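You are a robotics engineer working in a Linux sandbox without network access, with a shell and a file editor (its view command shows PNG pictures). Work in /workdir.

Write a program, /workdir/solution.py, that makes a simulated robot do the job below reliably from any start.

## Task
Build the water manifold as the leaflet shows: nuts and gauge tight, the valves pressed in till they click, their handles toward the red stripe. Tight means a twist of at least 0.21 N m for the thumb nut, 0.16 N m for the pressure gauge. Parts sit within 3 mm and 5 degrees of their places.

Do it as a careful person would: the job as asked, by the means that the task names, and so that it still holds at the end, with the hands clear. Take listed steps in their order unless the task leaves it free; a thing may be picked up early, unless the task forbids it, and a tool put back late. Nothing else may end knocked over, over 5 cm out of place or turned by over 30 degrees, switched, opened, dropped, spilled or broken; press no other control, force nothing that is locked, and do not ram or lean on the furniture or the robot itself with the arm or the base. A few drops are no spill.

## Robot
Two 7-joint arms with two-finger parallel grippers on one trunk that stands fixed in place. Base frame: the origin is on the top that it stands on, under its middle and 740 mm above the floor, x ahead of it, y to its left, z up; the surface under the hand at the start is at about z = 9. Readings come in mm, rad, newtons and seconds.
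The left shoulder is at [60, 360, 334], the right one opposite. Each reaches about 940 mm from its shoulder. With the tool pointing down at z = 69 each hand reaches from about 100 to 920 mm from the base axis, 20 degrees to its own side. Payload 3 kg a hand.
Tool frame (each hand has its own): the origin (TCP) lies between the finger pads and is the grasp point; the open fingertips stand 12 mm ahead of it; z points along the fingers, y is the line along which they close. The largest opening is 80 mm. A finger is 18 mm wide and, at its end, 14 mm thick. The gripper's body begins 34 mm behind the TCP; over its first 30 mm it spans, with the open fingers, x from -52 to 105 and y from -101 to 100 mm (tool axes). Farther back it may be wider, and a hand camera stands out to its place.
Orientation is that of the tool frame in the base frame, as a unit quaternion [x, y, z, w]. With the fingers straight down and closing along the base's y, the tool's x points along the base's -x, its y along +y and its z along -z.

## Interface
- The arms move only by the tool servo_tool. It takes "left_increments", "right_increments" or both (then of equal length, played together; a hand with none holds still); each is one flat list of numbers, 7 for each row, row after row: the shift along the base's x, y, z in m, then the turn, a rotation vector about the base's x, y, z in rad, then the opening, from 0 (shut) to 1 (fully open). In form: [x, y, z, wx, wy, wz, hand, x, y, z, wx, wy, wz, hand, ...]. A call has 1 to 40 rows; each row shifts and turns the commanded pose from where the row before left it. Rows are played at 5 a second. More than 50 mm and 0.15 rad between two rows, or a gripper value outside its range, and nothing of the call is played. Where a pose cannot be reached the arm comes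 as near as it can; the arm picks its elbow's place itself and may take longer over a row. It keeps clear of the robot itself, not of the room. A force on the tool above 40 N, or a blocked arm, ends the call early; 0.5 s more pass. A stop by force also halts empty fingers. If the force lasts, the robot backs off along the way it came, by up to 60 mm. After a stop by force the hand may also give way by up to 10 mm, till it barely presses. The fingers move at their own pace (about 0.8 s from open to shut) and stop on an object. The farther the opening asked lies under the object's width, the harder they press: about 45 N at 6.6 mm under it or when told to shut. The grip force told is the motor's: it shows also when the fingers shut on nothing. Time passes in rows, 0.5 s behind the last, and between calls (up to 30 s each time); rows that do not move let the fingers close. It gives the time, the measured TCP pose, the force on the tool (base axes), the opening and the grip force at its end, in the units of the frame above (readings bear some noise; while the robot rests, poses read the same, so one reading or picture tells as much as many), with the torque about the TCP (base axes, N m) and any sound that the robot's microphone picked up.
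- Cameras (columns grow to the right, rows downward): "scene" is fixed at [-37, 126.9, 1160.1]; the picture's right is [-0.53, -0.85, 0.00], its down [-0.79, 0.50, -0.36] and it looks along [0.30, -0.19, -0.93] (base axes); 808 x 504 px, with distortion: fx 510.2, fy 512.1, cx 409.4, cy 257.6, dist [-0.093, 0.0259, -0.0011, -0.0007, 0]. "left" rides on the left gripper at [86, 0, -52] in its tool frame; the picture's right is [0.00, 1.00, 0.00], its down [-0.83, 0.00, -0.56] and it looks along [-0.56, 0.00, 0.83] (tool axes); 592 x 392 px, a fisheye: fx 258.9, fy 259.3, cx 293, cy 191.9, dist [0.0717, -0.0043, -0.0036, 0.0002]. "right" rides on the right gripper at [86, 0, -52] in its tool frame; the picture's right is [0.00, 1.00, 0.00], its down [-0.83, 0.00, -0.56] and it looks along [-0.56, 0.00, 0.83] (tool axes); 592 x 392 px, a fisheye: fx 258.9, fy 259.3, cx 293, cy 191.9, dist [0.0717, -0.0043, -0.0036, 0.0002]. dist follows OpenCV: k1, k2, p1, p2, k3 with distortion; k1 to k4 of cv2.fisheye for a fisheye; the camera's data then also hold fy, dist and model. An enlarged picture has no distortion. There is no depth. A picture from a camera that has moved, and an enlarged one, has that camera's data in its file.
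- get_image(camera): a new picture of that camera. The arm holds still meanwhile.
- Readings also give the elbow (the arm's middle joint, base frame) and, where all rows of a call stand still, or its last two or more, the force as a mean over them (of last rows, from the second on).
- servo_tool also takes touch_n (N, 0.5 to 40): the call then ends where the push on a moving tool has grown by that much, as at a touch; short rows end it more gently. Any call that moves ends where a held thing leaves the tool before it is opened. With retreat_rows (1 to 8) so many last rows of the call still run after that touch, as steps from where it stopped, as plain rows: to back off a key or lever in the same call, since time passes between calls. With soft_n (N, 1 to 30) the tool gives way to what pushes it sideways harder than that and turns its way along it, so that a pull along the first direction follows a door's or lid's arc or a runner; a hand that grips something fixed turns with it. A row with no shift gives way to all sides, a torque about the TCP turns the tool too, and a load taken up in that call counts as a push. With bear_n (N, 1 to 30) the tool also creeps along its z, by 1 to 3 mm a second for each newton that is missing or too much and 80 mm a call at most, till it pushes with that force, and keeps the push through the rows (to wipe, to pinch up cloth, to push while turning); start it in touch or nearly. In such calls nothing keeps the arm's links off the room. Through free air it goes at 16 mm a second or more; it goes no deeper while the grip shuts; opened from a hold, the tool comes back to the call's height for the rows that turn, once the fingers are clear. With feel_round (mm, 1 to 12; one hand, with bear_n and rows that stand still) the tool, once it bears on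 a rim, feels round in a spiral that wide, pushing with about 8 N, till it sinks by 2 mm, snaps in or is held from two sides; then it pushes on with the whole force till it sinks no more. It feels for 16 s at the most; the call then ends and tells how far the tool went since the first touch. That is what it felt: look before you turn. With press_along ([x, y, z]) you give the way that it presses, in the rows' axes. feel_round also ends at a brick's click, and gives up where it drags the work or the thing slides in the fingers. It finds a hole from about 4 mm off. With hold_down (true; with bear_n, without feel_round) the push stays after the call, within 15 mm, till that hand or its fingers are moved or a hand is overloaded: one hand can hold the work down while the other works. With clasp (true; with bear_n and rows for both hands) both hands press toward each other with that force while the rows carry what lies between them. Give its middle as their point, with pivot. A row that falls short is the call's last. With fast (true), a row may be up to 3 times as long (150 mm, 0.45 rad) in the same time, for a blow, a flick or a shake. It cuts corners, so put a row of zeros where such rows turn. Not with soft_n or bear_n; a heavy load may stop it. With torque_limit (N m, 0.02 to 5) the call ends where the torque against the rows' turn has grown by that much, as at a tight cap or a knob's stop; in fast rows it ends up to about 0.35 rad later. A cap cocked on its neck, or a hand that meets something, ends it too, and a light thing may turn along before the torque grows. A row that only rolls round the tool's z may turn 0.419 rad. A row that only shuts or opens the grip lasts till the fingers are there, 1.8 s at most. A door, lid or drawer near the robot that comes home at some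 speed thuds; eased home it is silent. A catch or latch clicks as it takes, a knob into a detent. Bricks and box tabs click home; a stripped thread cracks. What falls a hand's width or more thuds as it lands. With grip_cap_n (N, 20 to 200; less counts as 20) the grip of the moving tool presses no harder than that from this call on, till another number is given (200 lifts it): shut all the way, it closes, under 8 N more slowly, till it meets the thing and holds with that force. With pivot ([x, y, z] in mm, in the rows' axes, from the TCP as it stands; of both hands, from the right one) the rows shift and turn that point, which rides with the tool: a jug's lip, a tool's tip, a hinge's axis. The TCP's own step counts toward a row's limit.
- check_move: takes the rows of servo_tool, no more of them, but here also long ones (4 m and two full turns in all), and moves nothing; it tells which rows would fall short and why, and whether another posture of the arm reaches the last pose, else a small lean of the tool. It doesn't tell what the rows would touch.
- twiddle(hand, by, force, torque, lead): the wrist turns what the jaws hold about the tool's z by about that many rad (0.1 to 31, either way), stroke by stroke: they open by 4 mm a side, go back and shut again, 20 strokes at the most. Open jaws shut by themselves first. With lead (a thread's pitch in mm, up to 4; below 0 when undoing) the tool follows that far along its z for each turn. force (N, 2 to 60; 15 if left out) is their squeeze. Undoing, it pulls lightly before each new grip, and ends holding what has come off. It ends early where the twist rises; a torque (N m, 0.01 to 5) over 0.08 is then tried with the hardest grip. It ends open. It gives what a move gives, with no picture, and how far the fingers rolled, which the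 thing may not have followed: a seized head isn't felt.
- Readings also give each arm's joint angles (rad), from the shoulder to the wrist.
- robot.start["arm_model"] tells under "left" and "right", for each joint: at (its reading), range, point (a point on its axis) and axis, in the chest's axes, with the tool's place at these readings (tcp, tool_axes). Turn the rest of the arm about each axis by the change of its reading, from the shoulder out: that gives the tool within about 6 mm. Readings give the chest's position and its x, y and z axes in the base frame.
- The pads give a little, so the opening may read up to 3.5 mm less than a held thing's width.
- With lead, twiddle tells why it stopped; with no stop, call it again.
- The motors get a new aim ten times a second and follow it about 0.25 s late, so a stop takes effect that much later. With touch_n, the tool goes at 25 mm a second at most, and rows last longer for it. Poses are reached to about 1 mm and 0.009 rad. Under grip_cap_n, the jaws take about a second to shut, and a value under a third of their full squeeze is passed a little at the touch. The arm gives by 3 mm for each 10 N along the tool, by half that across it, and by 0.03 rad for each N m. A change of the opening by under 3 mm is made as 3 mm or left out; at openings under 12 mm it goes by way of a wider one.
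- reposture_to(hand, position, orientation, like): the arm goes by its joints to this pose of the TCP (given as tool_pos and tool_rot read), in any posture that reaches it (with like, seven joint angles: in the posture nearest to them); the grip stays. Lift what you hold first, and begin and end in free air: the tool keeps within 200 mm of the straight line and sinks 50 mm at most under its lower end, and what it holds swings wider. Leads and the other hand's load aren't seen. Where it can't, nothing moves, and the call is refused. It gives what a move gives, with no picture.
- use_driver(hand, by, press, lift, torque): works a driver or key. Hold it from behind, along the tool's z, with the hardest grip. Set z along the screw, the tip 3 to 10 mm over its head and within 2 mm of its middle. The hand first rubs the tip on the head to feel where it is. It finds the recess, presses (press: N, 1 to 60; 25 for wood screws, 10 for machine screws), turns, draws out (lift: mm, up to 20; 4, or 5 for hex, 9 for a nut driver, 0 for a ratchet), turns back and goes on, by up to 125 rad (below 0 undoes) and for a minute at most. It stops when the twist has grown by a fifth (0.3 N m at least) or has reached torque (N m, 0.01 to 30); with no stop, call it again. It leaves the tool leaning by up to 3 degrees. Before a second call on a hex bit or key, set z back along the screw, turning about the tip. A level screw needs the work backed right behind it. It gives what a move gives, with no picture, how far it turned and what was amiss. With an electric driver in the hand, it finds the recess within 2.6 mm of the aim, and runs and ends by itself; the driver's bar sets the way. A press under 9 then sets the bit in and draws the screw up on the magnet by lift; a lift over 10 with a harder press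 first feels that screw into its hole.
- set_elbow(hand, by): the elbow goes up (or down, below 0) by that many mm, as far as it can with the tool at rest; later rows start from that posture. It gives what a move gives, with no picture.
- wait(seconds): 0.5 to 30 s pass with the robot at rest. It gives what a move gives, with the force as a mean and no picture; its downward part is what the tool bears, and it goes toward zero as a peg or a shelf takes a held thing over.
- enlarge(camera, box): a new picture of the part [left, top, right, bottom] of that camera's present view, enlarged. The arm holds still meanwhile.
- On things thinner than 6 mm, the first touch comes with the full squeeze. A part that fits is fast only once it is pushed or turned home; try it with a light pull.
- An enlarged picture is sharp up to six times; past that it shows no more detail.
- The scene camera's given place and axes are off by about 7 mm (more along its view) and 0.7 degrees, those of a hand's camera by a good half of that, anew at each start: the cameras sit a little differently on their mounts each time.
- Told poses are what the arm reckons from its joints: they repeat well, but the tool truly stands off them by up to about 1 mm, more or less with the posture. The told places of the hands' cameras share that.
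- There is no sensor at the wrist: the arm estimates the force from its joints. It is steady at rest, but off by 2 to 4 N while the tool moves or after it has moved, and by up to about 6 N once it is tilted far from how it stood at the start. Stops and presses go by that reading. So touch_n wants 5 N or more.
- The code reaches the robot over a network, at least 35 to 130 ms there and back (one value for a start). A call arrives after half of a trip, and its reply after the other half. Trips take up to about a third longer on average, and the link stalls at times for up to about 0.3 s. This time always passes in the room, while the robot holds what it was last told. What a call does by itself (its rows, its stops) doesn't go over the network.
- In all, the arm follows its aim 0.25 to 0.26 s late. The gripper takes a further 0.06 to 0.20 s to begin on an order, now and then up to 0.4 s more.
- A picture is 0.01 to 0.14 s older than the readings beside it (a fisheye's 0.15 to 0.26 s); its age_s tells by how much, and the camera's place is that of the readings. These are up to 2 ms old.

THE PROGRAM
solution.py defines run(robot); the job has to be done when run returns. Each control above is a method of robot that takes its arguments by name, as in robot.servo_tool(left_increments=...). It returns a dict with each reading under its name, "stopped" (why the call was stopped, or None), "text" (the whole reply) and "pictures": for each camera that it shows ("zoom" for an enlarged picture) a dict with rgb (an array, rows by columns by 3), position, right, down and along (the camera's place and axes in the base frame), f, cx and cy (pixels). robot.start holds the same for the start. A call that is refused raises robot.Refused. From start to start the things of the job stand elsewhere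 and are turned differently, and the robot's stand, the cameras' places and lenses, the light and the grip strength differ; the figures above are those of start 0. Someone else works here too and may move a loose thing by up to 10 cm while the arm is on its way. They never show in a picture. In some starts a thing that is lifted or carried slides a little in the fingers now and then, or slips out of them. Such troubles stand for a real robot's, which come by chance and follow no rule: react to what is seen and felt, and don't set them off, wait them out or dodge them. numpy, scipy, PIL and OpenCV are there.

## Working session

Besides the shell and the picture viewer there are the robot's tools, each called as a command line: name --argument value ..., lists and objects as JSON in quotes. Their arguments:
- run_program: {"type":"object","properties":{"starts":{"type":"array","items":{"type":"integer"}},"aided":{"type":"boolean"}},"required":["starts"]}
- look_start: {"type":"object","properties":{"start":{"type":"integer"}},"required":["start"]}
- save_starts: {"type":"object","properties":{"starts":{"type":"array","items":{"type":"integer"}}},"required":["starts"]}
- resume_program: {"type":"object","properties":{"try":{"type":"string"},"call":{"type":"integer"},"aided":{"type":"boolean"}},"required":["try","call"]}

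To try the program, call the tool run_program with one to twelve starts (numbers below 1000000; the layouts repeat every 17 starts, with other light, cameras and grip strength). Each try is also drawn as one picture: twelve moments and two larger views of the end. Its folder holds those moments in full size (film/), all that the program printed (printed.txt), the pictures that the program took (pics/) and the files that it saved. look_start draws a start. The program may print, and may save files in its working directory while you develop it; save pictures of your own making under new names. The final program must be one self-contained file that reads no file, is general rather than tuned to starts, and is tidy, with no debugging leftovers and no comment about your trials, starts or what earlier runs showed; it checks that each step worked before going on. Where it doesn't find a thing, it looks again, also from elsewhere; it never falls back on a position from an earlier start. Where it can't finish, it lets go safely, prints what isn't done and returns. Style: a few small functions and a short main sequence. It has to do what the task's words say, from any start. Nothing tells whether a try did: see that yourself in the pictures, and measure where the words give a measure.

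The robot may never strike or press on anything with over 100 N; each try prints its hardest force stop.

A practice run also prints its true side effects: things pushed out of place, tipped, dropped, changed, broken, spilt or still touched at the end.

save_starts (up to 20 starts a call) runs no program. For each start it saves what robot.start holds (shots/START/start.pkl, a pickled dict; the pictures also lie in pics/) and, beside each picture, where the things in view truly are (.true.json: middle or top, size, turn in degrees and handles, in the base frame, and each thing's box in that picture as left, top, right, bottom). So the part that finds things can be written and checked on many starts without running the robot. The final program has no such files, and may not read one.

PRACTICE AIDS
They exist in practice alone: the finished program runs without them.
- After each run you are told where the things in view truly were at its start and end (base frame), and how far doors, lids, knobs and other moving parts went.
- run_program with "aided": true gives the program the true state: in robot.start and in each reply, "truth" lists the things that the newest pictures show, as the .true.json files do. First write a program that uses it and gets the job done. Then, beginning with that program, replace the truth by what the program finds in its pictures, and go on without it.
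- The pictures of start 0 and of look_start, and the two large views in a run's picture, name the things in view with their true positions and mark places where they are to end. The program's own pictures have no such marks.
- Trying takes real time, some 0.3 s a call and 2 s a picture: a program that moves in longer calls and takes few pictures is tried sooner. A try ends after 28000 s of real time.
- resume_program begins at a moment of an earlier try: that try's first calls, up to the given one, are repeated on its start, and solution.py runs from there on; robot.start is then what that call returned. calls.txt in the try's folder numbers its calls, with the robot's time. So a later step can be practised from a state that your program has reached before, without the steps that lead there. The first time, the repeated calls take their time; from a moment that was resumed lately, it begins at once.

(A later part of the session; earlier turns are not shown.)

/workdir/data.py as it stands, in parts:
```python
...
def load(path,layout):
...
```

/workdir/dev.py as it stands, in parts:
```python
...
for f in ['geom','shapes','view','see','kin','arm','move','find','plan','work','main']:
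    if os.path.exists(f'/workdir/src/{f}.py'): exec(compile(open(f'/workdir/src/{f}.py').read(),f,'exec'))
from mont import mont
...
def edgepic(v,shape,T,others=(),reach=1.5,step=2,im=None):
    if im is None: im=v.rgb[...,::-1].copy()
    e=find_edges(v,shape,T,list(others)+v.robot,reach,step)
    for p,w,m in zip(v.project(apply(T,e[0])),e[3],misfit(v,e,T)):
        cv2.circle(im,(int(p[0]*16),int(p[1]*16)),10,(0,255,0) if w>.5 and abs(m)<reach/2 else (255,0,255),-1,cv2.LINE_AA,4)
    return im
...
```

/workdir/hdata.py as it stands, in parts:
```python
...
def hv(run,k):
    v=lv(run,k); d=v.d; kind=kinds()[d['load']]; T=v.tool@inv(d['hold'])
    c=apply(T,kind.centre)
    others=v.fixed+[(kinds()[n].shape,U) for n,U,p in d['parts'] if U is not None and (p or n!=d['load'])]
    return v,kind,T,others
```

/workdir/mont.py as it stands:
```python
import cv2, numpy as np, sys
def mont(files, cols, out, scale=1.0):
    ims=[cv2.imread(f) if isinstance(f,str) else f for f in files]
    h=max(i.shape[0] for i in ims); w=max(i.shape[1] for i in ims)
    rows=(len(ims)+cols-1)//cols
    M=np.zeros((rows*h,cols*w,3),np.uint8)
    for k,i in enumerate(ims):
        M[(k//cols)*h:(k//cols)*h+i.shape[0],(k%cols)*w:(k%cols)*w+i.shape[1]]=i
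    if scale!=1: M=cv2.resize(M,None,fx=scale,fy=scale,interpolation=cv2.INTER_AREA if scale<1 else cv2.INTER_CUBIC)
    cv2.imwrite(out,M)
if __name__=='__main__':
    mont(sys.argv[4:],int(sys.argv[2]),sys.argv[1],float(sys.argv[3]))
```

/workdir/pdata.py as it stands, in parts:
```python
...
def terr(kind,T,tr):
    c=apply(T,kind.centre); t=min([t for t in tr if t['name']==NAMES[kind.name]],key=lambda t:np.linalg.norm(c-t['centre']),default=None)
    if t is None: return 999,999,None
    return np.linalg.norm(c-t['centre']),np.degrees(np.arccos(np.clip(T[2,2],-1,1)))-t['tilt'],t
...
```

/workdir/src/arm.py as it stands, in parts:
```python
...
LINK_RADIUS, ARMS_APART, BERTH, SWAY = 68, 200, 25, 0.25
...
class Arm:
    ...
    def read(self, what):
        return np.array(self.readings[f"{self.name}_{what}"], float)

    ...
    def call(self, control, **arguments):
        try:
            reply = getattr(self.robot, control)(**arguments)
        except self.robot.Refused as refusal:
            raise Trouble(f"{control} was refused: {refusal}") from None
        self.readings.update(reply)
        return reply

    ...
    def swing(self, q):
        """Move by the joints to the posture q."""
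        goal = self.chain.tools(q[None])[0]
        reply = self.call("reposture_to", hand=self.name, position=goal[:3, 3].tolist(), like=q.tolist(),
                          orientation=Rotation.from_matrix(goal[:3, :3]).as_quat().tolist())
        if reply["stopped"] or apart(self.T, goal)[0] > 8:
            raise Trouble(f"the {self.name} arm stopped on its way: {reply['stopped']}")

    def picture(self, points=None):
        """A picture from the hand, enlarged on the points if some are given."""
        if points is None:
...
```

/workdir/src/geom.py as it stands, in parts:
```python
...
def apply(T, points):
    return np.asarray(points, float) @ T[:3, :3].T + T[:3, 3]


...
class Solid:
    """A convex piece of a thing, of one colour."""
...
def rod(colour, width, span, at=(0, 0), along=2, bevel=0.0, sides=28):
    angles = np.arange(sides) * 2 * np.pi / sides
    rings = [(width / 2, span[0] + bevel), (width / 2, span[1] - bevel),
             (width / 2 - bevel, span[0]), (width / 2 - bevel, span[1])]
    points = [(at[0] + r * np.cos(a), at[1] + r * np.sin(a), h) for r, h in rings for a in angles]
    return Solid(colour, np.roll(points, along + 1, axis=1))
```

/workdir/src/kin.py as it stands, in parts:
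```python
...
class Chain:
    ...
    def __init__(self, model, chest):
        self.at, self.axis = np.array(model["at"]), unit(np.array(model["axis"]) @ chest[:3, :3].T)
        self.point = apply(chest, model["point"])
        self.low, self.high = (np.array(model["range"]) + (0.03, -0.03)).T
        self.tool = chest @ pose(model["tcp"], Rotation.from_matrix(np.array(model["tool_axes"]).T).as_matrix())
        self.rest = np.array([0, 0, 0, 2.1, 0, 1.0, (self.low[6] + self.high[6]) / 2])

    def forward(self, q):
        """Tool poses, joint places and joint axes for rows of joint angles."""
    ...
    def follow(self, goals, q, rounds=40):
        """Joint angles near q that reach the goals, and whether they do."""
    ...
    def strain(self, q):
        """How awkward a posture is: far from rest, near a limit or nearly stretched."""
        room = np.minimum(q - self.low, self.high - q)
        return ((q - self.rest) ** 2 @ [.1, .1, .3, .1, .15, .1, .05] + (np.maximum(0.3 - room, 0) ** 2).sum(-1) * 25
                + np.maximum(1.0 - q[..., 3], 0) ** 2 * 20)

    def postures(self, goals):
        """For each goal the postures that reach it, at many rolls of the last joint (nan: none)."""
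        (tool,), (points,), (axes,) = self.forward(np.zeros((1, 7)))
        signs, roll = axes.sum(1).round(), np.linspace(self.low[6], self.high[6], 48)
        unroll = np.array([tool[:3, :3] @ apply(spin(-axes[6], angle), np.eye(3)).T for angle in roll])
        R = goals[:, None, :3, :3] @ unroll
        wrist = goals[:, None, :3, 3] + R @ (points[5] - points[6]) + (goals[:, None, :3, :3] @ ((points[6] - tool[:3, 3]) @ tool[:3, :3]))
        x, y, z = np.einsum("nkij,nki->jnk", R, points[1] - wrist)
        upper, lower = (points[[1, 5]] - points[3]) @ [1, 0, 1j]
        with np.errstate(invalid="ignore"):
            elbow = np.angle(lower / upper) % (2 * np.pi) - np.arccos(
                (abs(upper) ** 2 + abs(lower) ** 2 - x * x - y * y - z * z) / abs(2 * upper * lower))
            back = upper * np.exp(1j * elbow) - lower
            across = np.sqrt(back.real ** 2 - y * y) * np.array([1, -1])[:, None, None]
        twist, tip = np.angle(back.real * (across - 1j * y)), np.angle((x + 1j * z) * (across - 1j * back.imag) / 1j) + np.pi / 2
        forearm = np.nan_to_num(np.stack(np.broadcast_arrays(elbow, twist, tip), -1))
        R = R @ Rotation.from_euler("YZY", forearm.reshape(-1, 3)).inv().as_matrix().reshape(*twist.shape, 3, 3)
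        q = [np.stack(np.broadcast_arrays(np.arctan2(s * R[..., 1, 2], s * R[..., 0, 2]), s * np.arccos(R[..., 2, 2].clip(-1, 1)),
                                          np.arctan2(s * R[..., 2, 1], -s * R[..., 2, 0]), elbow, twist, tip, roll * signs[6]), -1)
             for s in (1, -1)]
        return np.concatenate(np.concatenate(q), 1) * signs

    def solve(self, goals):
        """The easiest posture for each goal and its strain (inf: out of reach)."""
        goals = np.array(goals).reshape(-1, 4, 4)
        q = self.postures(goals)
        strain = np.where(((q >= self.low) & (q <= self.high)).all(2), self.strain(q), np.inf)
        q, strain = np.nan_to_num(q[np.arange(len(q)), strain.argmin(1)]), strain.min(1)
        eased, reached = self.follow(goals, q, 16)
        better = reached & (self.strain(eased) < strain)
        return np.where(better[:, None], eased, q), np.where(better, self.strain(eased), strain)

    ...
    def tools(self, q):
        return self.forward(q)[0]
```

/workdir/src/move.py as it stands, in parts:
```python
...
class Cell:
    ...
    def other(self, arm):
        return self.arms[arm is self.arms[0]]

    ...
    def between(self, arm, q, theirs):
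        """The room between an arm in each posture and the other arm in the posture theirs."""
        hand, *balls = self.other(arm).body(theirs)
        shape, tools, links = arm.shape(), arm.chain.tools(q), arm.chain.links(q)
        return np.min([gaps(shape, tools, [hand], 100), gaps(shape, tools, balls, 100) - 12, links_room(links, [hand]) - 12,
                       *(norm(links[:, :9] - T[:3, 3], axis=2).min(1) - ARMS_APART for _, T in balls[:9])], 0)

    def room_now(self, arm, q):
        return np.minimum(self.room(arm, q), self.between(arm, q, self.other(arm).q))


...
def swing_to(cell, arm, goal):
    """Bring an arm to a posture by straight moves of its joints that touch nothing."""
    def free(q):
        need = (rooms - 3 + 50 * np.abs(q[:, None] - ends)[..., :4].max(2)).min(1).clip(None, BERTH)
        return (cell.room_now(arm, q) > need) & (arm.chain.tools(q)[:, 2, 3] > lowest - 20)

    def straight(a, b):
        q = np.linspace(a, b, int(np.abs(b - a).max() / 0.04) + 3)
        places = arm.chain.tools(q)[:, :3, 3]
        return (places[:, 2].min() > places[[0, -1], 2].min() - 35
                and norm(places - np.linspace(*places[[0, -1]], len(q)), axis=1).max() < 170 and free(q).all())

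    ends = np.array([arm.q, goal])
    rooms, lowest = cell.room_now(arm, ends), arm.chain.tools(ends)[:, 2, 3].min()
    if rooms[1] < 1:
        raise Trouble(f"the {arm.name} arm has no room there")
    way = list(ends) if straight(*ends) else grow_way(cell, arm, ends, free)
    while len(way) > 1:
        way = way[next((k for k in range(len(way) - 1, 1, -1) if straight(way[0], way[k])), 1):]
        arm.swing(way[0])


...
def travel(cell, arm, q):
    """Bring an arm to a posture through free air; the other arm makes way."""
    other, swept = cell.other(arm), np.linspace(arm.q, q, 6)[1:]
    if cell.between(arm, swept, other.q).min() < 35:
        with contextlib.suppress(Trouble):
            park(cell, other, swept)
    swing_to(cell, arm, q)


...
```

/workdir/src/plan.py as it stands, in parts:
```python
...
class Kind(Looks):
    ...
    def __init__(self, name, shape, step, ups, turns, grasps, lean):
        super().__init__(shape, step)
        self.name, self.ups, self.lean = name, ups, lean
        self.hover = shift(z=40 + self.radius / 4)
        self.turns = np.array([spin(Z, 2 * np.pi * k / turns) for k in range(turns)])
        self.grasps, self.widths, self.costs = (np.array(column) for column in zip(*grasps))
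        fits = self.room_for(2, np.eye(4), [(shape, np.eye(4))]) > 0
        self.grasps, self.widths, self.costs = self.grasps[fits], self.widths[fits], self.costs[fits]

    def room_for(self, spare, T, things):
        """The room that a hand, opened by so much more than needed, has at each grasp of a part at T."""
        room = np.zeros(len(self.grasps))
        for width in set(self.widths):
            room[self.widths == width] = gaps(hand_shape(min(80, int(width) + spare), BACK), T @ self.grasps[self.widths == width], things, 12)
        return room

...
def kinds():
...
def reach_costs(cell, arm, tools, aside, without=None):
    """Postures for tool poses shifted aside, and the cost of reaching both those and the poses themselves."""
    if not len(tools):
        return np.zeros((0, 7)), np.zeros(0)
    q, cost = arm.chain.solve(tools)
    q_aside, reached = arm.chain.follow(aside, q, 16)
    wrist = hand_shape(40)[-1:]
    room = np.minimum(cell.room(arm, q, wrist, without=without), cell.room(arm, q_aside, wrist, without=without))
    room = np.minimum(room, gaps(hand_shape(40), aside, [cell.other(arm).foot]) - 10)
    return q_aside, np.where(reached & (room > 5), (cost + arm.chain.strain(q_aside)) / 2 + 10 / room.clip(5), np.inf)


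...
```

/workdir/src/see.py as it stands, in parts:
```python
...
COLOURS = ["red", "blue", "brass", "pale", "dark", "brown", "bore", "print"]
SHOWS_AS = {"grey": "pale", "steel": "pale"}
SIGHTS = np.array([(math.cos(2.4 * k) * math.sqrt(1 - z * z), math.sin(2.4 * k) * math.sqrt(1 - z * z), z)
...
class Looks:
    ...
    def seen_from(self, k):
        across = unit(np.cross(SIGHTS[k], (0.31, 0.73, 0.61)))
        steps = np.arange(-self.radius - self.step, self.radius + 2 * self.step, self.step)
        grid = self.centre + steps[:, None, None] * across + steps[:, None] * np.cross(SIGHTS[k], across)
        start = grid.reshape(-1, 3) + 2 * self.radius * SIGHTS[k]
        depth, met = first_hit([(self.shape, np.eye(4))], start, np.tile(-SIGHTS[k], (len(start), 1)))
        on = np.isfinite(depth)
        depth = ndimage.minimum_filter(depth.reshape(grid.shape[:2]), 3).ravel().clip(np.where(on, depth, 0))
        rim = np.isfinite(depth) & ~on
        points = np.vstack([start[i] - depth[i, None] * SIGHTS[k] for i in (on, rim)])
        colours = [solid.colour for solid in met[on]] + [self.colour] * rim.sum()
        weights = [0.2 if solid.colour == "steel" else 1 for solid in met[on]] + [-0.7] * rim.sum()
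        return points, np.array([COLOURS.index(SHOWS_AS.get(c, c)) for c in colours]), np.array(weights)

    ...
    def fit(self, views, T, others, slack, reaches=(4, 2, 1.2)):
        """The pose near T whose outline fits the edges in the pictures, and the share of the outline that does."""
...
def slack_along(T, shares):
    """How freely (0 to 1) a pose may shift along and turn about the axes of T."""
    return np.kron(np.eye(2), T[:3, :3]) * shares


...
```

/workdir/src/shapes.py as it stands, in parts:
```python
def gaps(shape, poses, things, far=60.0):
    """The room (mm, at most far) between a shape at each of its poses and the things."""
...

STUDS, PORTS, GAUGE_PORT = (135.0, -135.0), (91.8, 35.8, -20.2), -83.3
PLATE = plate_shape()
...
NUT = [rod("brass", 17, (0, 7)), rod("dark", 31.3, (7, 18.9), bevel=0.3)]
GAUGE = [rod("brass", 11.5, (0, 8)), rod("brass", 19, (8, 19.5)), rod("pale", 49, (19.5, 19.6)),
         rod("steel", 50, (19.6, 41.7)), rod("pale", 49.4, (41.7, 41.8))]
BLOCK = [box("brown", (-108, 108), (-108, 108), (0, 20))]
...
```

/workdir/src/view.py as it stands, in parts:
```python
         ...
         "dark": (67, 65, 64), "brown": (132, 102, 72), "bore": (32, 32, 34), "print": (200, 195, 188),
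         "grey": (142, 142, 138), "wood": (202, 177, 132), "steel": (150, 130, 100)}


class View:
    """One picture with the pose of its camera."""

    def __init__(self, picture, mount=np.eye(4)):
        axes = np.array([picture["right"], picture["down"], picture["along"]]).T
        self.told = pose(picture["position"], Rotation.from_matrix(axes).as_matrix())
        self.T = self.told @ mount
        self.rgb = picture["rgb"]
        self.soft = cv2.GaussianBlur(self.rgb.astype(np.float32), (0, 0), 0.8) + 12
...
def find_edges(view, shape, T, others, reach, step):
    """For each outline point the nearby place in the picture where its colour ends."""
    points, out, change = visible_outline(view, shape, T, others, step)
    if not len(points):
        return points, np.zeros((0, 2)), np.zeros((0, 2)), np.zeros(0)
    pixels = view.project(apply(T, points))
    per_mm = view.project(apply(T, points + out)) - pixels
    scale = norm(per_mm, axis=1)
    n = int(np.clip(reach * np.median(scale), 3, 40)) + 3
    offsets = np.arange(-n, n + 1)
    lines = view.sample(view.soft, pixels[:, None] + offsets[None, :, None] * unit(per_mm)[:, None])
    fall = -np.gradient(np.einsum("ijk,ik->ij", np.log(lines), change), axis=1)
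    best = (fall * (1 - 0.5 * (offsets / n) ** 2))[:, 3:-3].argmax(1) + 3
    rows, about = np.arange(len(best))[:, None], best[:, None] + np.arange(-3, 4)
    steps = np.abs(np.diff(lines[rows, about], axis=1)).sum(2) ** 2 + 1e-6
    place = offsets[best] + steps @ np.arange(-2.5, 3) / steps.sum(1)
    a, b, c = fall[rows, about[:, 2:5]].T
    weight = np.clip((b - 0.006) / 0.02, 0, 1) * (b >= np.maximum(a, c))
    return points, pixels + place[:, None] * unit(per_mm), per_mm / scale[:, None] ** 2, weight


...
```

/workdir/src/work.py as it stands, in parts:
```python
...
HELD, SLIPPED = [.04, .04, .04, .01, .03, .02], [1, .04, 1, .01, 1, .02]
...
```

View /tmp/a.png

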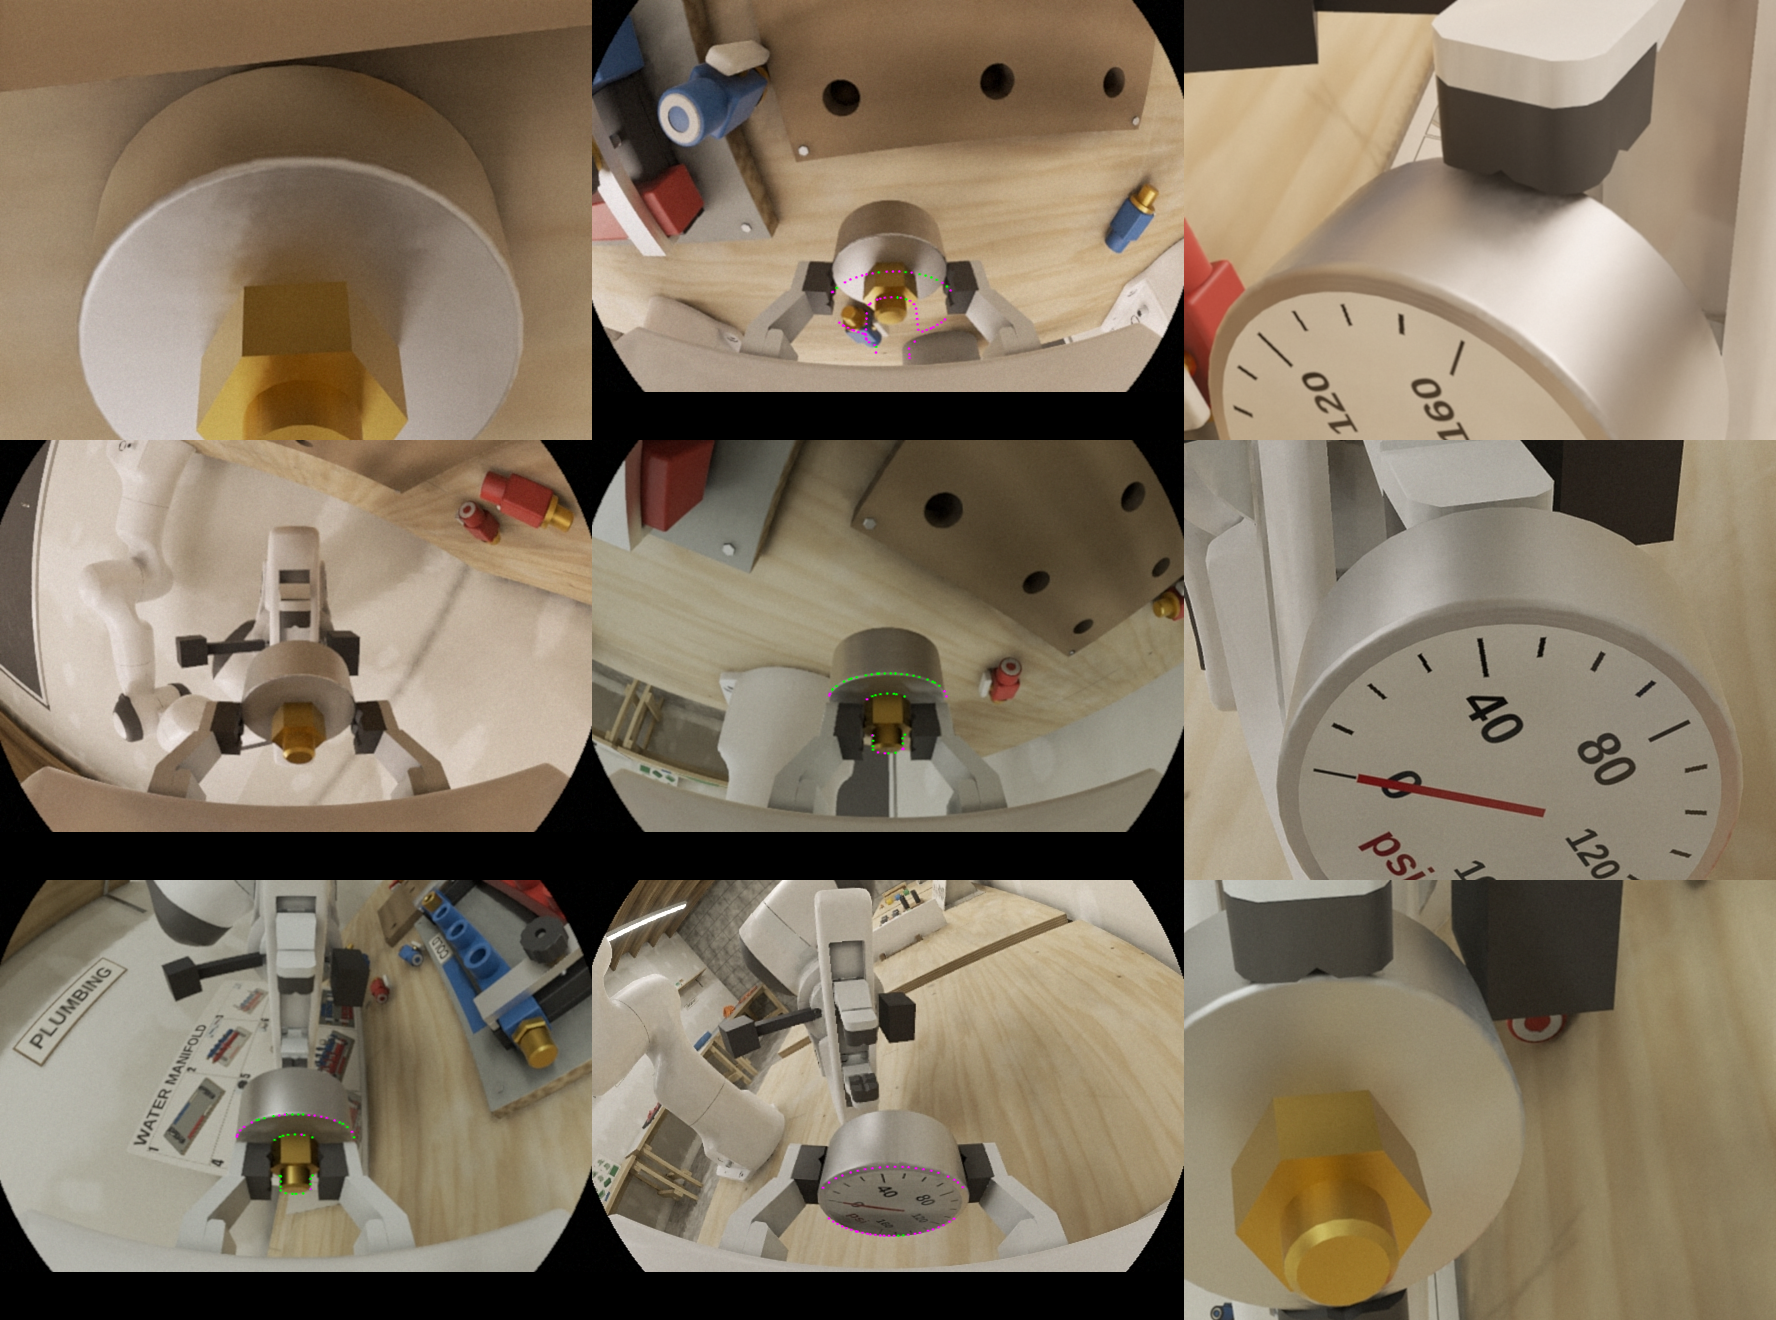

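```bash
cd /workdir && cat hdata.py pdata.py p1.py; cat ksim.py
```

```text
from pdata import *
def held_views(run):
    out=[]
    for k in range(nviews(run)):
        d=pickle.load(open(f'{run}/v{k:03d}.pkl','rb'))
        if d['load']: out.append((k,d['load']))
    return out
def hv(run,k):
    v=lv(run,k); d=v.d; kind=kinds()[d['load']]; T=v.tool@inv(d['hold'])
    c=apply(T,kind.centre)
    others=v.fixed+[(kinds()[n].shape,U) for n,U,p in d['parts'] if U is not None and (p or n!=d['load'])]
    return v,kind,T,others
from dev import *
NAMES={'red bar':'hot water manifold','blue bar':'cold water manifold','red valve':'hot outlet valve','blue valve':'cold outlet valve','nut':'thumb nut','gauge':'pressure gauge','strap':'clamp strap'}
RUNS=[f'runs/018_start{s}' for s in range(12)]+[f'runs/019_start{s}' for s in (12,13,14,15,16,25,28)]
def survey_ids(run):
    ks=[];cal=0
    for l in open(run+'/log.txt'):
        if '# calib' in l: cal+=1; ks=[]
        if ' get_im ' in l and l.split()[-1].isdigit(): ks.append(int(l.split()[-1]))
        if '# fixture' in l: return ks
def truths(run):
    T=[]
    for k in survey_ids(run):
        for t in pickle.load(open(f'{run}/v{k:03d}.pkl','rb'))['truth'] or []:
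            if not any(np.linalg.norm(np.subtract(t['centre'],u['centre']))<3 for u in T): T.append(t)
    return T
def empty_cell(run):
    ks=survey_ids(run); cell=cell_at(run,ks[-1]); cell.parts=[Part(kinds()[n]) for n,c in COUNTS.items() for _ in range(c)]
    return cell,[lv(run,k) for k in ks]
def terr(kind,T,tr):
    c=apply(T,kind.centre); t=min([t for t in tr if t['name']==NAMES[kind.name]],key=lambda t:np.linalg.norm(c-t['centre']),default=None)
    if t is None: return 999,999,None
    return np.linalg.norm(c-t['centre']),np.degrees(np.arccos(np.clip(T[2,2],-1,1)))-t['tilt'],t
def crop(v,c,r=60,size=200,im=None):
    u=v.project(np.array(c,float)); s=np.linalg.norm(v.project(np.add(c,r*v.T[:3,0]))-u)
    im=v.rgb[...,::-1] if im is None else im
    M=np.array([[size/2/s,0,size/2-u[0]*size/2/s],[0,size/2/s,size/2-u[1]*size/2/s]])
    return cv2.warpAffine(np.ascontiguousarray(im),M,(size,size),flags=cv2.INTER_CUBIC)
from pdata import *
import dev,time
dev.note=lambda *a:None
def one(run):
    LOGH.clear(); t0=time.time()
    cell,views=empty_cell(run); tr=truths(run)
    find_parts(cell,views,apply(cell.plate.T,(40,0,0)),(340,720))
    out=[]
    for p in cell.parts:
        if p.T is None: out.append(p.kind.name+' NONE'); continue
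        e,dt,t=terr(p.kind,p.T,tr)
        if e>3 or abs(dt)>5: out.append('%s e%.0f dt%.0f(%s)'%(p.kind.name,e,dt,t and t['tilt']))
    H=[(k.name,*terr(k,T,tr)[:2],ev,sh,q,rests,free,T) for k,T,ev,sh,q,rests,free in LOGH]
    print(run[9:],'%.0fs'%(time.time()-t0),out,flush=True)
    return run,H,[(p.kind.name,p.T) for p in cell.parts]
if __name__=='__main__':
    import multiprocessing as mp
    runs=[r for r in RUNS if len(sys.argv)<2 or r.split('start')[1] in sys.argv[1:]]
    with mp.Pool(2) as P: res=P.map(one,runs,1)
    pickle.dump(res,open('/tmp/p1.pkl','wb'))
"""offline kinematic run of the planner with perfect perception"""
from pdata import *
import dev,time,collections
RES={r:p for r,H,p in pickle.load(open('/workdir/p1.pkl','rb'))}
LOG=[]
dev.note=lambda *a:LOG.append(' '.join(str(x) for x in a))
def fake_call(self,control,**k):
    cell=self.cell; cell.n[control]+=1
    if control=='reposture_to':
        q=np.array(k['like']); o=cell.other(self)
        d=np.linalg.norm(self.chain.links(np.linspace(self.q,q,15))[1:,8,None]-o.chain.links(o.q[None])[0,:9],axis=2).min()
        if d<196: cell.n['refused']+=1; raise Trouble('refused')
        setq(self,q)
    if control=='servo_tool':
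        rows=np.reshape(k[self.name+'_increments'],(-1,7)); T=self.T; q=self.q[None]
        for r in rows:
            T=T.copy(); T[:3,3]+=r[:3]*1000; T[:3,:3]=cv2.Rodrigues(r[3:6])[0]@T[:3,:3]
        lo,hi=self.chain.low,self.chain.high; self.chain.low,self.chain.high=lo-.02,hi+.02
        q,ok=self.chain.follow(T[None],q,8); self.chain.low,self.chain.high=lo,hi
        if not ok[0]: cell.n['short']+=1; LOG.append('SHORT')
        g=rows[-1,6]*80
        if g==0: g=self.width if self.load else getattr(self,'expect',0)
        setq(self,q[0],g)
    return dict(stopped='twist' if control=='twiddle' else None,text='snap')
Arm.call=fake_call
class V:
    def __init__(s,arm): s.T=arm.T@arm.camera
Cell.look=lambda self,arm,points=None:V(arm)
Looks.fit=lambda self,views,T,*a,**k:(T,1.0)
Looks.match=lambda self,views,T:(np.ones(1),np.ones(1))
dev.mask_known=lambda *a:None
dev.find_parts=lambda *a:None
dev.search=lambda kind,views,others,places,*known:known[0]
_grasp=dev.grasp
def g2(arm,part,k): arm.expect=part.kind.widths[k]; _grasp(arm,part,k)
dev.grasp=g2
def fast(arm,seated): arm.slide(seated); return True
for st in STEPS:
    if st.fasten: st.fasten=fast
def sits2(cell,arm,part,goal):
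    look_about(cell,apply(goal,part.kind.centre),180+part.kind.radius/2,cell.look(arm)); part.T=goal; return True
dev.sits=sits2
def blame(cell,arm,q):
    other=cell.other(arm); q=q[None]; tool=arm.chain.forward(q)[0]; links=arm.chain.links(q); theirs=other.chain.links(other.q[None])[0]; sh=arm.shape(SWAY)
    out=why(cell,sh,tool,cell.things()+[(BALL,pose(p)) for p in [arm.chain.point[1],*links[0,2:6]]],6)+' |o '+why(cell,arm.shape(),tool,other.body(other.q)[:1],6)+' |f '+why(cell,sh,tool,[other.foot]+[(BALL,pose(p)) for p in theirs],18)
    D=np.linalg.norm(links[0,:9,None]-theirs[:9],axis=2)
    if D.min()<206: out+=' links%s %.0f'%(np.array(np.unravel_index(D.argmin(),D.shape)),D.min())
    for solids,T in cell.things()+other.body(other.q)[:1]:
        for j,solid in enumerate(solids):
            g=solid.height(apply(inv(T),links[0,2:])).max(1)-LINK_RADIUS
            if T is not arm.foot[1] and g.min()<6: out+=' L%d-%s%d:%.0f'%(g.argmin()+2,tname(cell,solids),j,g.min())
    return out
_fw=dev.swing_to
def fw(cell,arm,goal):
    try: _fw(cell,arm,goal)
    except Trouble as e:
        r=cell.room_now(arm,np.array([arm.q,goal])); cell.n['noway']+=1
        LOG.append(f'NOWAY {e} {sys._getframe(1).f_code.co_name} rooms {r} from {arm.T[:3,3]} to {arm.chain.forward(goal[None])[0][0][:3,3]} q {goal} other {cell.other(arm).q} A: {blame(cell,arm,arm.q)} B: {blame(cell,arm,goal)}')
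        raise
dev.swing_to=fw
_ftw=dev.first_that_works
def ftw(action,options):
    try: return _ftw(action,options)
    except Trouble: LOG.append(f'EXHAUSTED {sys._getframe(1).f_code.co_name} {len(options)}'); raise
dev.first_that_works=ftw
def setup(run,seed):
    cell,_=empty_cell(run); cell.n=collections.Counter(); rng=np.random.default_rng(seed); cell.rng=np.random.default_rng(seed)
    for a in cell.arms: a.cell=cell
    for p,(n,T) in zip(cell.parts,RES[run]): p.T=T
    for p in cell.parts if seed else []:
        for _ in range(20):
            if p.kind.name=='nut' or abs(p.T[2,2])<.98 and abs(p.T[2,2])>.1: break
            c=p.middle*[1,1,0]; T=pose(c+[*rng.uniform(-70,70,2),0])@spin(Z,rng.uniform(-.5,.5))@pose(-c)@p.T
            if gaps(p.kind.shape,T,cell.things(p)[1:])[0]>12 and apply(T,p.kind.centre)[0]>100 and abs(apply(T,p.kind.centre)[1]-cell.plate.T[1,3])<720: p.T=T; break
    return cell
def one(job):
    run,seed=job; t0=time.time(); LOG.clear(); cell=setup(run,seed); out=[]
    for i,st in enumerate(STEPS):
        n=len(LOG); errs=[]
        for attempt in range(4):
            try: install(cell,st); break
            except Trouble as e:
                errs.append(str(e)[-11:]); LOG.append(f'TROUBLE {i} '+str(e))
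                if attempt==0: pickle.dump(dict(run=run,parts=[(p.kind.name,p.T,p.placed) for p in cell.parts],q=[a.q for a in cell.arms],step=i),open(f'/tmp/fail_{run.split("start")[1]}_{seed}_{i}.pkl','wb'))
                with contextlib.suppress(Trouble): recover(cell,keep=attempt%2==0)
        else:
            out.append(f'FAIL {i} {st.name} {errs}')
            pickle.dump(dict(run=run,parts=[(p.kind.name,p.T,p.placed) for p in cell.parts],q=[a.q for a in cell.arms],step=i),open(f'/tmp/fail_{run.split("start")[1]}_{seed}_{i}.pkl','wb'))
            for a in cell.arms: a.load=None
            p=[p for p in cell.parts if p.kind.name==st.name and not p.placed][0]; p.T=goals_of(cell,st)[0]; p.placed=True
            continue
        h=sum(l.startswith('taker') for l in LOG[n:])
        if errs or h>('valve' in st.name): out.append(f'{i}:{st.name} h{h} {errs or ""}')
    print(run[14:],seed,'%.0fs'%(time.time()-t0),'swings',cell.n['reposture_to'],'noway',cell.n['noway'],'ref',cell.n['refused'],'short',cell.n['short'],out,flush=True)
    open(f'/tmp/ksim_{run.split("start")[1]}_{seed}.txt','w').write('\n'.join(LOG))
if __name__=='__main__':
    import multiprocessing as mp
    seed=int(sys.argv[1]); runs=[r for r in RUNS[:17] if len(sys.argv)<3 or r.split('start')[1] in sys.argv[2:]]
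    with mp.Pool(2) as P: P.map(one,[(r,seed) for r in runs],1)
```

```bash
cd /workdir && python3 - <<'EOF'
import re
def sub(f,a,b,n=1):
    s=open(f'src/{f}.py').read(); assert s.count(a)>=1,(f,a); open(f'src/{f}.py','w').write(s.replace(a,b) if n==0 else s.replace(a,b,n))
sub('kin','''self.high[6]) / 2])
''','''self.high[6]) / 2])
        self.refused = []
''')
sub('kin','''    def postures(self, goals):''','''    def barred(self, q):
        """Whether the arm cannot swing to a posture: it folds the wrist onto the shoulder, or it was refused."""
        return np.any([q[..., 3] + 0.2 * np.abs(np.sin(q[..., 2])) > 3.0,
                       *(np.abs(q - refused)[..., :4].max(-1) < 0.1 for refused in self.refused)], 0)

    def postures(self, goals):''')
sub('kin','''(q <= self.high)).all(2), self.strain(q), np.inf)''','''(q <= self.high)).all(2) & ~self.barred(q), self.strain(q), np.inf)''')
sub('kin','''better = reached & (self.strain(eased) < strain)''','''better = reached & ~self.barred(eased) & (self.strain(eased) < strain)''')
sub('arm','''        reply = self.call("reposture_to", hand=self.name, position=goal[:3, 3].tolist(), like=q.tolist(),
                          orientation=Rotation.from_matrix(goal[:3, :3]).as_quat().tolist())
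''','''        try:
            reply = self.call("reposture_to", hand=self.name, position=goal[:3, 3].tolist(), like=q.tolist(),
                              orientation=Rotation.from_matrix(goal[:3, :3]).as_quat().tolist())
        except Trouble:
            self.chain.refused = [q, *self.chain.refused[:9]]
            raise
''')
sub('move','''        need = (rooms - 3 + 50 * np.abs(q[:, None] - ends)[..., :4].max(2)).min(1).clip(None, BERTH)
        return (cell.room_now(arm, q) > need) & (arm.chain.tools(q)[:, 2, 3] > lowest - 20)
''','''        away = np.abs(q[:, None] - ends)[..., :4].max(2)
        return ((cell.room_now(arm, q) > (rooms - 3 + 50 * away).min(1).clip(None, BERTH))
                & (arm.chain.tools(q)[:, 2, 3] > lowest - 20) & ~(arm.chain.barred(q) & (away[:, 0] > 0.25)))
''')
sub('move','''    if rooms[1] < 1:''','''    if rooms[1] < 1 or arm.chain.barred(goal):''')
sub('move','''    if cell.between(arm, swept, other.q).min() < 35:''','''    if (cell.between(arm, swept, other.q) < [35, 35, 35, 35, 70]).any():''')
sub('plan','''    q, cost = arm.chain.solve(tools)
    q_aside, reached = arm.chain.follow(aside, q, 16)
''','''    q_aside, cost = arm.chain.solve(aside)
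    q, reached = arm.chain.follow(tools, q_aside, 16)
''')
sub('plan','''(cost + arm.chain.strain(q_aside)) / 2''','''(cost + arm.chain.strain(q)) / 2''')
sub('plan','''        fits = self.room_for(2, np.eye(4), [(shape, np.eye(4))]) > 0
''','''        itself = [(shape, np.eye(4))]
        fits = (self.room_for(2, np.eye(4), itself) > 0) & (gaps(LENS, self.grasps, itself) > 0)
''')
sub('shapes','''STUDS, PORTS, GAUGE_PORT =''','''LENS = [Solid(None, [(86, y, -52) for y in (-15, 15)] + [(x, y, z) for x, z in ((80, -20), (55, -42)) for y in (-20, 20)])]
STUDS, PORTS, GAUGE_PORT =''')
EOF
export OMP_NUM_THREADS=1 OPENBLAS_NUM_THREADS=1; cat > /tmp/t.py <<'EOF'
import sys; sys.path.insert(0,'/workdir')
from dev import *
for n,k in kinds().items(): print(n,len(k.grasps))
k=kinds()['red bar']
for g in k.grasps:
    if abs(g[1,3]-8)<12 and g[2,2]<-.6 and abs(g[0,1])>.9: print(g[:3,3],g[:3,2],g[:3,0], apply(g,(86,0,-52)))
EOF
python3 /tmp/t.py; grep -h -A4 "# pick .* bar" runs/022_*/log.txt | grep -c pick;  grep -h "# pick .* bar\|# hold .* bar" runs/022_*/log.txt | grep -A1 pick | grep -v "^--" | paste - - | sed 's/  */ /g; s/\[[^]]*\] \[[^]]*\] q/q/; s/ERR.*//' | head -50
```

```text
red bar 216
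blue bar 205
red valve 1637
blue valve 1637
gauge 1044
strap 464
nut 576
[ 0.  8. 26.] [ 0.  0. -1.] [-0.  1.  0.] [ 0. 94. 78.]
[ 0.  8. 31.] [ 0.  0. -1.] [-0.  1.  0.] [ 0. 94. 83.]
[ 0.  8. 20.] [ 0.    0.26 -0.97] [-0.    0.97  0.26] [ 0.   77.61 92.49]
[ 0.    6.45 25.8 ] [ 0.    0.26 -0.97] [-0.    0.97  0.26] [ 0.   76.06 98.28]
[ 0.    5.15 30.63] [ 0.    0.26 -0.97] [-0.    0.97  0.26] [  0.    74.76 103.11]
[ 0.   5.  25.2] [ 0.    0.5  -0.87] [-0.    0.87  0.5 ] [  0.    53.48 113.23]
[ 0.    2.5  29.53] [ 0.    0.5  -0.87] [-0.    0.87  0.5 ] [  0.    50.98 117.56]
[ 0.  8. 20.] [ 0.  0. -1.] [ 0. -1.  0.] [  0. -78.  72.]
[ 0.  8. 26.] [ 0.  0. -1.] [ 0. -1.  0.] [  0. -78.  78.]
[ 0.  8. 31.] [ 0.  0. -1.] [ 0. -1.  0.] [  0. -78.  83.]
[ 0.  8. 20.] [ 0.   -0.26 -0.97] [ 0.   -0.97  0.26] [  0.   -61.61  92.49]
[ 0.    9.55 25.8 ] [ 0.   -0.26 -0.97] [ 0.   -0.97  0.26] [  0.   -60.06  98.28]
[ 0.   10.85 30.63] [ 0.   -0.26 -0.97] [ 0.   -0.97  0.26] [  0.   -58.76 103.11]
33
 # pick blue bar right 41 [ 0. 8. 20.] [ 0. 0. -1.] [-0. 0. -1.]	 # hold blue bar q 0.77 
 # pick red bar right 41 [ 0. 8. 20.] [ 0. 0. -1.] [ 0. 0. -1.]	 # hold red bar q 0.87 
 # pick blue bar left 41 [ 0. -20. 20.] [ 0. 0.26 -0.97] [-0.25 -0.06 -0.97]	 # hold blue bar q 0.94 
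 # pick red bar left 41 [ 0. 8. 20.] [ 0. -0.26 -0.97] [ 0.26 0. -0.97]	 # hold red bar q 0.28 
 # pick red bar right 41 [ 0. 8. 20.] [ 0. 0. -1.] [ 0. 0. -1.]	 # hold red bar q 0.79 
 # pick red bar right 41 [ 0. 6.45 25.8 ] [ 0. 0.26 -0.97] [ 0.2 -0.17 -0.97]	 # hold red bar q 0.31 
 # pick red bar right 41 [ 0. 8. 20.] [ 0. 0. -1.] [ 0. -0. -1.]	 # hold red bar q 0.85 
 # pick blue bar left 41 [ 0. 8. 20.] [ 0. -0.26 -0.97] [ 0. -0.26 -0.97]	 # hold blue bar q 0.00 
 # pick red bar left 41 [ 0. 8. 20.] [ 0. 0. -1.] [ 0. 0. -1.]	 # pick red bar left 41 [ 0. 8. 20.] [ 0. -0.26 -0.97] [ 0.25 0.05 -0.97]
 # hold red bar q 0.00 
 # hold red bar q 0.15 
 # hold red bar q 0.00 
 # hold blue bar q 0.98 
 # hold red bar q 0.45 
 # hold red bar q 0.93 
 # hold blue bar q 0.50 
 # hold red bar q 0.89 
 # hold blue bar q 0.83 
 # hold red bar q 0.84 
 # hold blue bar q 0.87 
 # hold red bar q 0.07 
 # hold blue bar q 0.82 
 # pick red bar left 41 [ 0. 8. 20.] [ 0. 0.26 -0.97] [ 0.25 0.07 -0.97]	 # hold red bar q 0.00 
 # pick blue bar left 41 [ 0. 8. 20.] [ 0. 0. -1.] [-0. 0. -1.]	 # hold blue bar q 0.82 
 # pick red bar left 41 [ 0. 8. 20.] [ 0. 0.26 -0.97] [-0.26 -0.02 -0.97]	 # hold red bar q 0.89 
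 # pick blue bar right 41 [ 0. 8. 20.] [ 0. 0. -1.] [ 0. -0. -1.]	 # hold blue bar q 0.96 
 # pick red bar right 41 [ 0. 8. 20.] [ 0. 0. -1.] [ 0. -0. -1.]	 # hold red bar q 0.94 
 # pick blue bar right 41 [ 0. 8. 20.] [ 0. 0. -1.] [ 0. -0. -1.]	 # hold blue bar q 0.80 
 # pick red bar left 41 [ 0. 8. 20.] [ 0. 0. -1.] [ 0. -0. -1.]	 # hold red bar q 0.93 
 # pick blue bar left 41 [ 0. 8. 20.] [ 0. 0. -1.] [-0. 0. -1.]	 # hold blue bar q 0.87 
 # pick red bar left 41 [ 0. 8. 20.] [ 0. -0.26 -0.97] [ 0.26 -0.03 -0.97]	 # hold red bar q 0.91 
 # pick red bar right 41 [ 0. 8. 20.] [ 0. 0. -1.] [-0. -0. -1.]	 # hold red bar q 0.81 
```

```bash
cd /workdir && python3 - <<'EOF'
def sub(f,a,b,n=1):
    s=open(f'src/{f}.py').read(); assert s.count(a)>=1,(f,a); open(f'src/{f}.py','w').write(s.replace(a,b) if n==0 else s.replace(a,b,n))
sub('shapes','((80, -20), (55, -42))','((80, -26), (60, -42))')
EOF
cat > h1.py <<'EOF'
"""collect own-camera hold views with truth"""
from hdata import *
def collect():
    out=[]
    for run in sorted(glob.glob('runs/022_start*')+glob.glob('runs/018_start*')+glob.glob('runs/02[4-9]_start*')):
        if not os.path.exists(run+'/s0.pkl'): continue
        L=open(run+'/log.txt').read().split('\n'); k=None; prev=None
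        for i,l in enumerate(L):
            if (' get_im ' in l or ' enlarg ' in l) and l.split()[-1].isdigit(): prev=k; k=int(l.split()[-1]); zoom=' enlarg ' in L[i-1]
            if l.startswith('  # hold'):
                d=pickle.load(open(f'{run}/v{k:03d}.pkl','rb'))
                if not d['load'] or not d['truth']: continue
                kind=kinds()[d['load']]; T=d['tool']@inv(d['hold']); e,dt,t=terr(kind,T,d['truth'])
                if e<40: out.append(dict(run=run,k=k,second=prev if zoom else None,name=d['load'],e=e,dt=dt,t=t,line=l))
    return out
if __name__=='__main__':
    C=collect(); pickle.dump(C,open('holds.pkl','wb'))
    import collections; print(collections.Counter((c['name'].split()[-1],c['e']>3 or abs(c['dt'])>3) for c in C))
EOF
export OMP_NUM_THREADS=1 OPENBLAS_NUM_THREADS=1; time python3 h1.py
```

```text
Counter({('valve', np.False_): 232, ('bar', np.False_): 117, ('strap', np.False_): 82, ('nut', np.False_): 76, ('gauge', np.False_): 38, ('gauge', np.True_): 23, ('bar', np.True_): 15, ('strap', np.True_): 9, ('valve', np.True_): 9})
real	0m4.293s
user	0m3.272s
sys	0m0.410s
```

```bash
cd /workdir && python3 - <<'EOF'
def sub(f,a,b,n=1):
    s=open(f'src/{f}.py').read(); assert s.count(a)>=1,(f,a); open(f'src/{f}.py','w').write(s.replace(a,b) if n==0 else s.replace(a,b,n))
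sub('shapes','''GAUGE = [rod("brass", 11.5, (0, 8)), rod("brass", 19, (8, 19.5)), rod("pale", 49, (19.5, 19.6)),
         rod("steel", 50, (19.6, 41.7)), rod("pale", 49.4, (41.7, 41.8))]''','''GAUGE = [rod("brass", 11.5, (0, 8)), rod("brass", 19, (8, 19.5)), rod("pale", 49, (19.5, 19.6)),
         rod("chrome", 50, (19.6, 41.7)), rod("pale", 49.4, (41.7, 41.8))]''')
sub('view','''"steel": (150, 130, 100)}''','''"steel": (150, 130, 100), "chrome": (np.nan,) * 3}''')
sub('view','''    fall = -np.gradient(np.einsum("ijk,ik->ij", np.log(lines), change), axis=1)
''','''    slopes = np.gradient(np.log(lines), axis=1)
    fall = np.where(np.isnan(change[:, :1]), FREEK * norm(slopes - 0.7 * slopes.mean(2, keepdims=True), axis=2),
                    -np.einsum("ijk,ik->ij", slopes, change))
''')
sub('view','''class View:''','''FREEK = 1.0


class View:''')
sub('see','''SHOWS_AS = {"grey": "pale", "steel": "pale"}''','''SHOWS_AS = {"grey": "pale", "steel": "pale", "chrome": "pale"}''')
sub('see','''0.2 if solid.colour == "steel" else 1''','''0.2 if solid.colour in ("steel", "chrome") else 1''')
EOF
cat > h2.py <<'EOF'
from hdata import *
C=[c for c in pickle.load(open('holds.pkl','rb')) if c['name']=='gauge' and c['e']<3 and abs(c['dt'])<3]
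ims=[]
for c in C:
    v,kind,T,others=hv(c['run'],c['k'])
    U,q=kind.fit([v],T,others,slack_along(v.tool,HELD),(5,3,2,1.2))
    U2,q2=kind.fit([v],T,others,slack_along(v.tool,SLIPPED),(5,3,2,1.2))
    print(c['run'][5:],c['k'],'old',c['line'].split('q ')[1][:4],'q %.2f'%q,apply(U,kind.centre)-c['t']['centre'],'dt %.1f'%terr(kind,U,[c['t']])[1],'| free q %.2f'%q2,apply(U2,kind.centre)-c['t']['centre'],'dt %.1f'%terr(kind,U2,[c['t']])[1])
    ims.append(cv2.resize(edgepic(v,GAUGE,U,others,1.2,2)[190:390,195:395],None,fx=1.5,fy=1.5))
ims=ims[::2][:18]; ims+=[ims[0]*0]*(18-len(ims))
cv2.imwrite('/tmp/a.png',np.vstack([np.hstack(ims[i:i+6]) for i in (0,6,12)]))
EOF
export OMP_NUM_THREADS=1 OPENBLAS_NUM_THREADS=1; time python3 h2.py
```

```text
018_start0 68 old 0.48 q 0.69 [ 0.7  -0.26  0.28] dt 0.2 | free q 0.69 [ 0.54 -0.21  0.79] dt 0.6
018_start0 69 old 0.85 q 0.77 [ 0.03 -0.82 -0.51] dt 0.5 | free q 0.76 [-0.03 -0.98 -0.63] dt 0.4
018_start0 70 old 0.82 q 0.83 [-0.63 -0.11  0.3 ] dt 0.4 | free q 0.79 [-0.65 -0.15  0.25] dt 0.4
018_start2 76 old 0.50 q 0.57 [-0.31  0.34 -1.03] dt 0.1 | free q 0.85 [-1.41  0.61 -3.21] dt 3.0
018_start2 77 old 0.20 q 0.66 [-0.12  0.21  0.46] dt -0.3 | free q 0.68 [ 1.01 -1.76 -1.35] dt -4.8
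018_start2 79 old 0.57 q 0.73 [-0.01  0.66 -0.09] dt -0.4 | free q 0.71 [-0.4   1.77 -0.02] dt -0.9
018_start5 76 old 0.78 q 0.91 [0.26 0.57 0.15] dt -0.7 | free q 0.89 [ 0.06 -0.29 -0.22] dt -0.7
018_start5 77 old 0.93 q 0.82 [0.79 0.03 0.2 ] dt 0.3 | free q 0.90 [ 0.17 -1.   -0.33] dt 0.7
018_start5 78 old 0.91 q 0.87 [0.07 0.27 0.61] dt 0.3 | free q 0.85 [-0.37 -0.6   0.15] dt 0.6
022_start0 72 old 0.76 q 0.76 [ 0.83 -1.47 -0.63] dt 0.3 | free q 0.83 [ 0.73 -1.38 -0.51] dt 0.6
022_start0 73 old 0.86 q 0.80 [-0.71 -1.29 -0.01] dt 0.2 | free q 0.88 [-0.59 -1.04  0.08] dt 0.6
022_start0 74 old 0.88 q 0.88 [-0.79 -1.17 -0.84] dt -0.8 | free q 0.89 [-0.94 -1.45 -0.98] dt -0.5
022_start13 76 old 0.64 q 0.88 [-0.27  0.12 -0.38] dt 0.1 | free q 0.81 [ 0.38 -0.02  0.03] dt 0.5
022_start13 77 old 0.68 q 0.77 [0.68 1.35 0.46] dt 0.1 | free q 0.82 [0.72 1.17 0.61] dt 0.2
022_start13 78 old 0.68 q 0.77 [0.77 1.05 0.25] dt 0.1 | free q 0.90 [0.82 0.86 0.38] dt 0.7
022_start14 74 old 0.52 q 0.72 [-2.49  0.3   0.68] dt 0.6 | free q 0.86 [-0.71 -0.61 -0.31] dt 0.8
022_start14 75 old 0.26 q 0.52 [-0.72  0.21 -0.56] dt 0.8 | free q 0.59 [-3.24  4.86 -4.34] dt 3.4
022_start14 83 old 0.26 q 0.36 [ 2.44 -1.18  0.24] dt -0.4 | free q 0.42 [ 0.97 -0.76 -1.74] dt -5.0
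022_start14 118 old 0.33 q 0.61 [ 0.66 -0.1  -2.33] dt -1.6 | free q 0.61 [ 0.41 -0.12 -3.06] dt -1.6
022_start14 121 old 0.79 q 0.85 [ 0.48  0.1  -0.24] dt 0.2 | free q 0.85 [ 0.58  0.21 -0.67] dt 0.6
022_start14 123 old 0.38 q 0.52 [-0.26  0.95 -0.9 ] dt 1.7 | free q 0.56 [-0.45 -0.93 -0.93] dt 0.1
022_start14 124 old 0.35 q 0.56 [-0.31  0.61 -0.24] dt 2.0 | free q 0.70 [0.66 0.52 0.14] dt 2.1
022_start2 76 old 0.00 q 0.80 [ 1.9   0.21 -0.45] dt 0.2 | free q 0.82 [ 4.18  0.56 -4.36] dt 11.1
022_start2 82 old 0.48 q 0.67 [ 0.25  0.36 -0.46] dt -0.9 | free q 0.61 [-3.04 -1.31 -1.6 ] dt -2.2
022_start2 83 old 0.95 q 0.88 [0.72 0.28 0.44] dt -0.0 | free q 0.86 [-0.11 -1.16 -0.58] dt -0.2
022_start2 84 old 0.89 q 0.77 [ 0.64  0.71 -0.28] dt -0.6 | free q 0.85 [-0.33 -0.95 -1.39] dt 0.0
022_start6 68 old 0.74 q 0.76 [-0.47  0.69  0.35] dt 0.2 | free q 0.78 [-0.48  0.49  0.55] dt 0.3
022_start6 69 old 0.63 q 0.75 [-0.07  0.69  0.14] dt 0.4 | free q 0.72 [-0.05  0.62  0.2 ] dt 0.4
022_start6 70 old 0.67 q 0.77 [-0.31  0.56 -0.1 ] dt 0.1 | free q 0.78 [-0.29  0.35  0.16] dt 0.1
022_start7 68 old 0.83 q 0.82 [ 0.23 -0.25  0.71] dt 0.5 | free q 0.77 [-0.59 -0.8   0.23] dt 0.4
022_start7 69 old 0.93 q 0.86 [0.74 0.31 0.75] dt 0.7 | free q 0.82 [ 0.72 -0.77  0.19] dt 0.7
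022_start7 70 old 0.96 q 0.87 [0.63 0.82 0.03] dt -0.3 | free q 0.79 [ 0.61 -0.31 -0.46] dt -0.3
022_start8 72 old 0.62 q 0.49 [ 0.94  0.51 -0.82] dt -0.2 | free q 0.64 [ 0.2  -0.05 -1.21] dt -2.3
022_start8 74 old 0.57 q 0.50 [-0.12 -0.23  1.71] dt 0.6 | free q 0.61 [ 0.34 -0.66  0.73] dt 1.8
022_start8 75 old 0.36 q 0.54 [0.07 0.23 0.09] dt 0.4 | free q 0.62 [0.53 0.21 0.29] dt 0.3
022_start8 79 old 0.44 q 0.58 [ 0.65 -0.4  -0.93] dt 0.2 | free q 0.68 [-0.55 -1.    1.81] dt 3.0
022_start8 80 old 0.91 q 0.85 [-0.04 -0.   -0.41] dt -0.4 | free q 0.86 [-0.32 -0.6  -0.73] dt -0.4
022_start8 81 old 0.98 q 0.93 [-0.52 -0.28 -0.32] dt -0.5 | free q 0.84 [-0.85 -0.83 -0.6 ] dt -0.6
real	0m9.741s
user	0m9.407s
sys	0m0.228s
```

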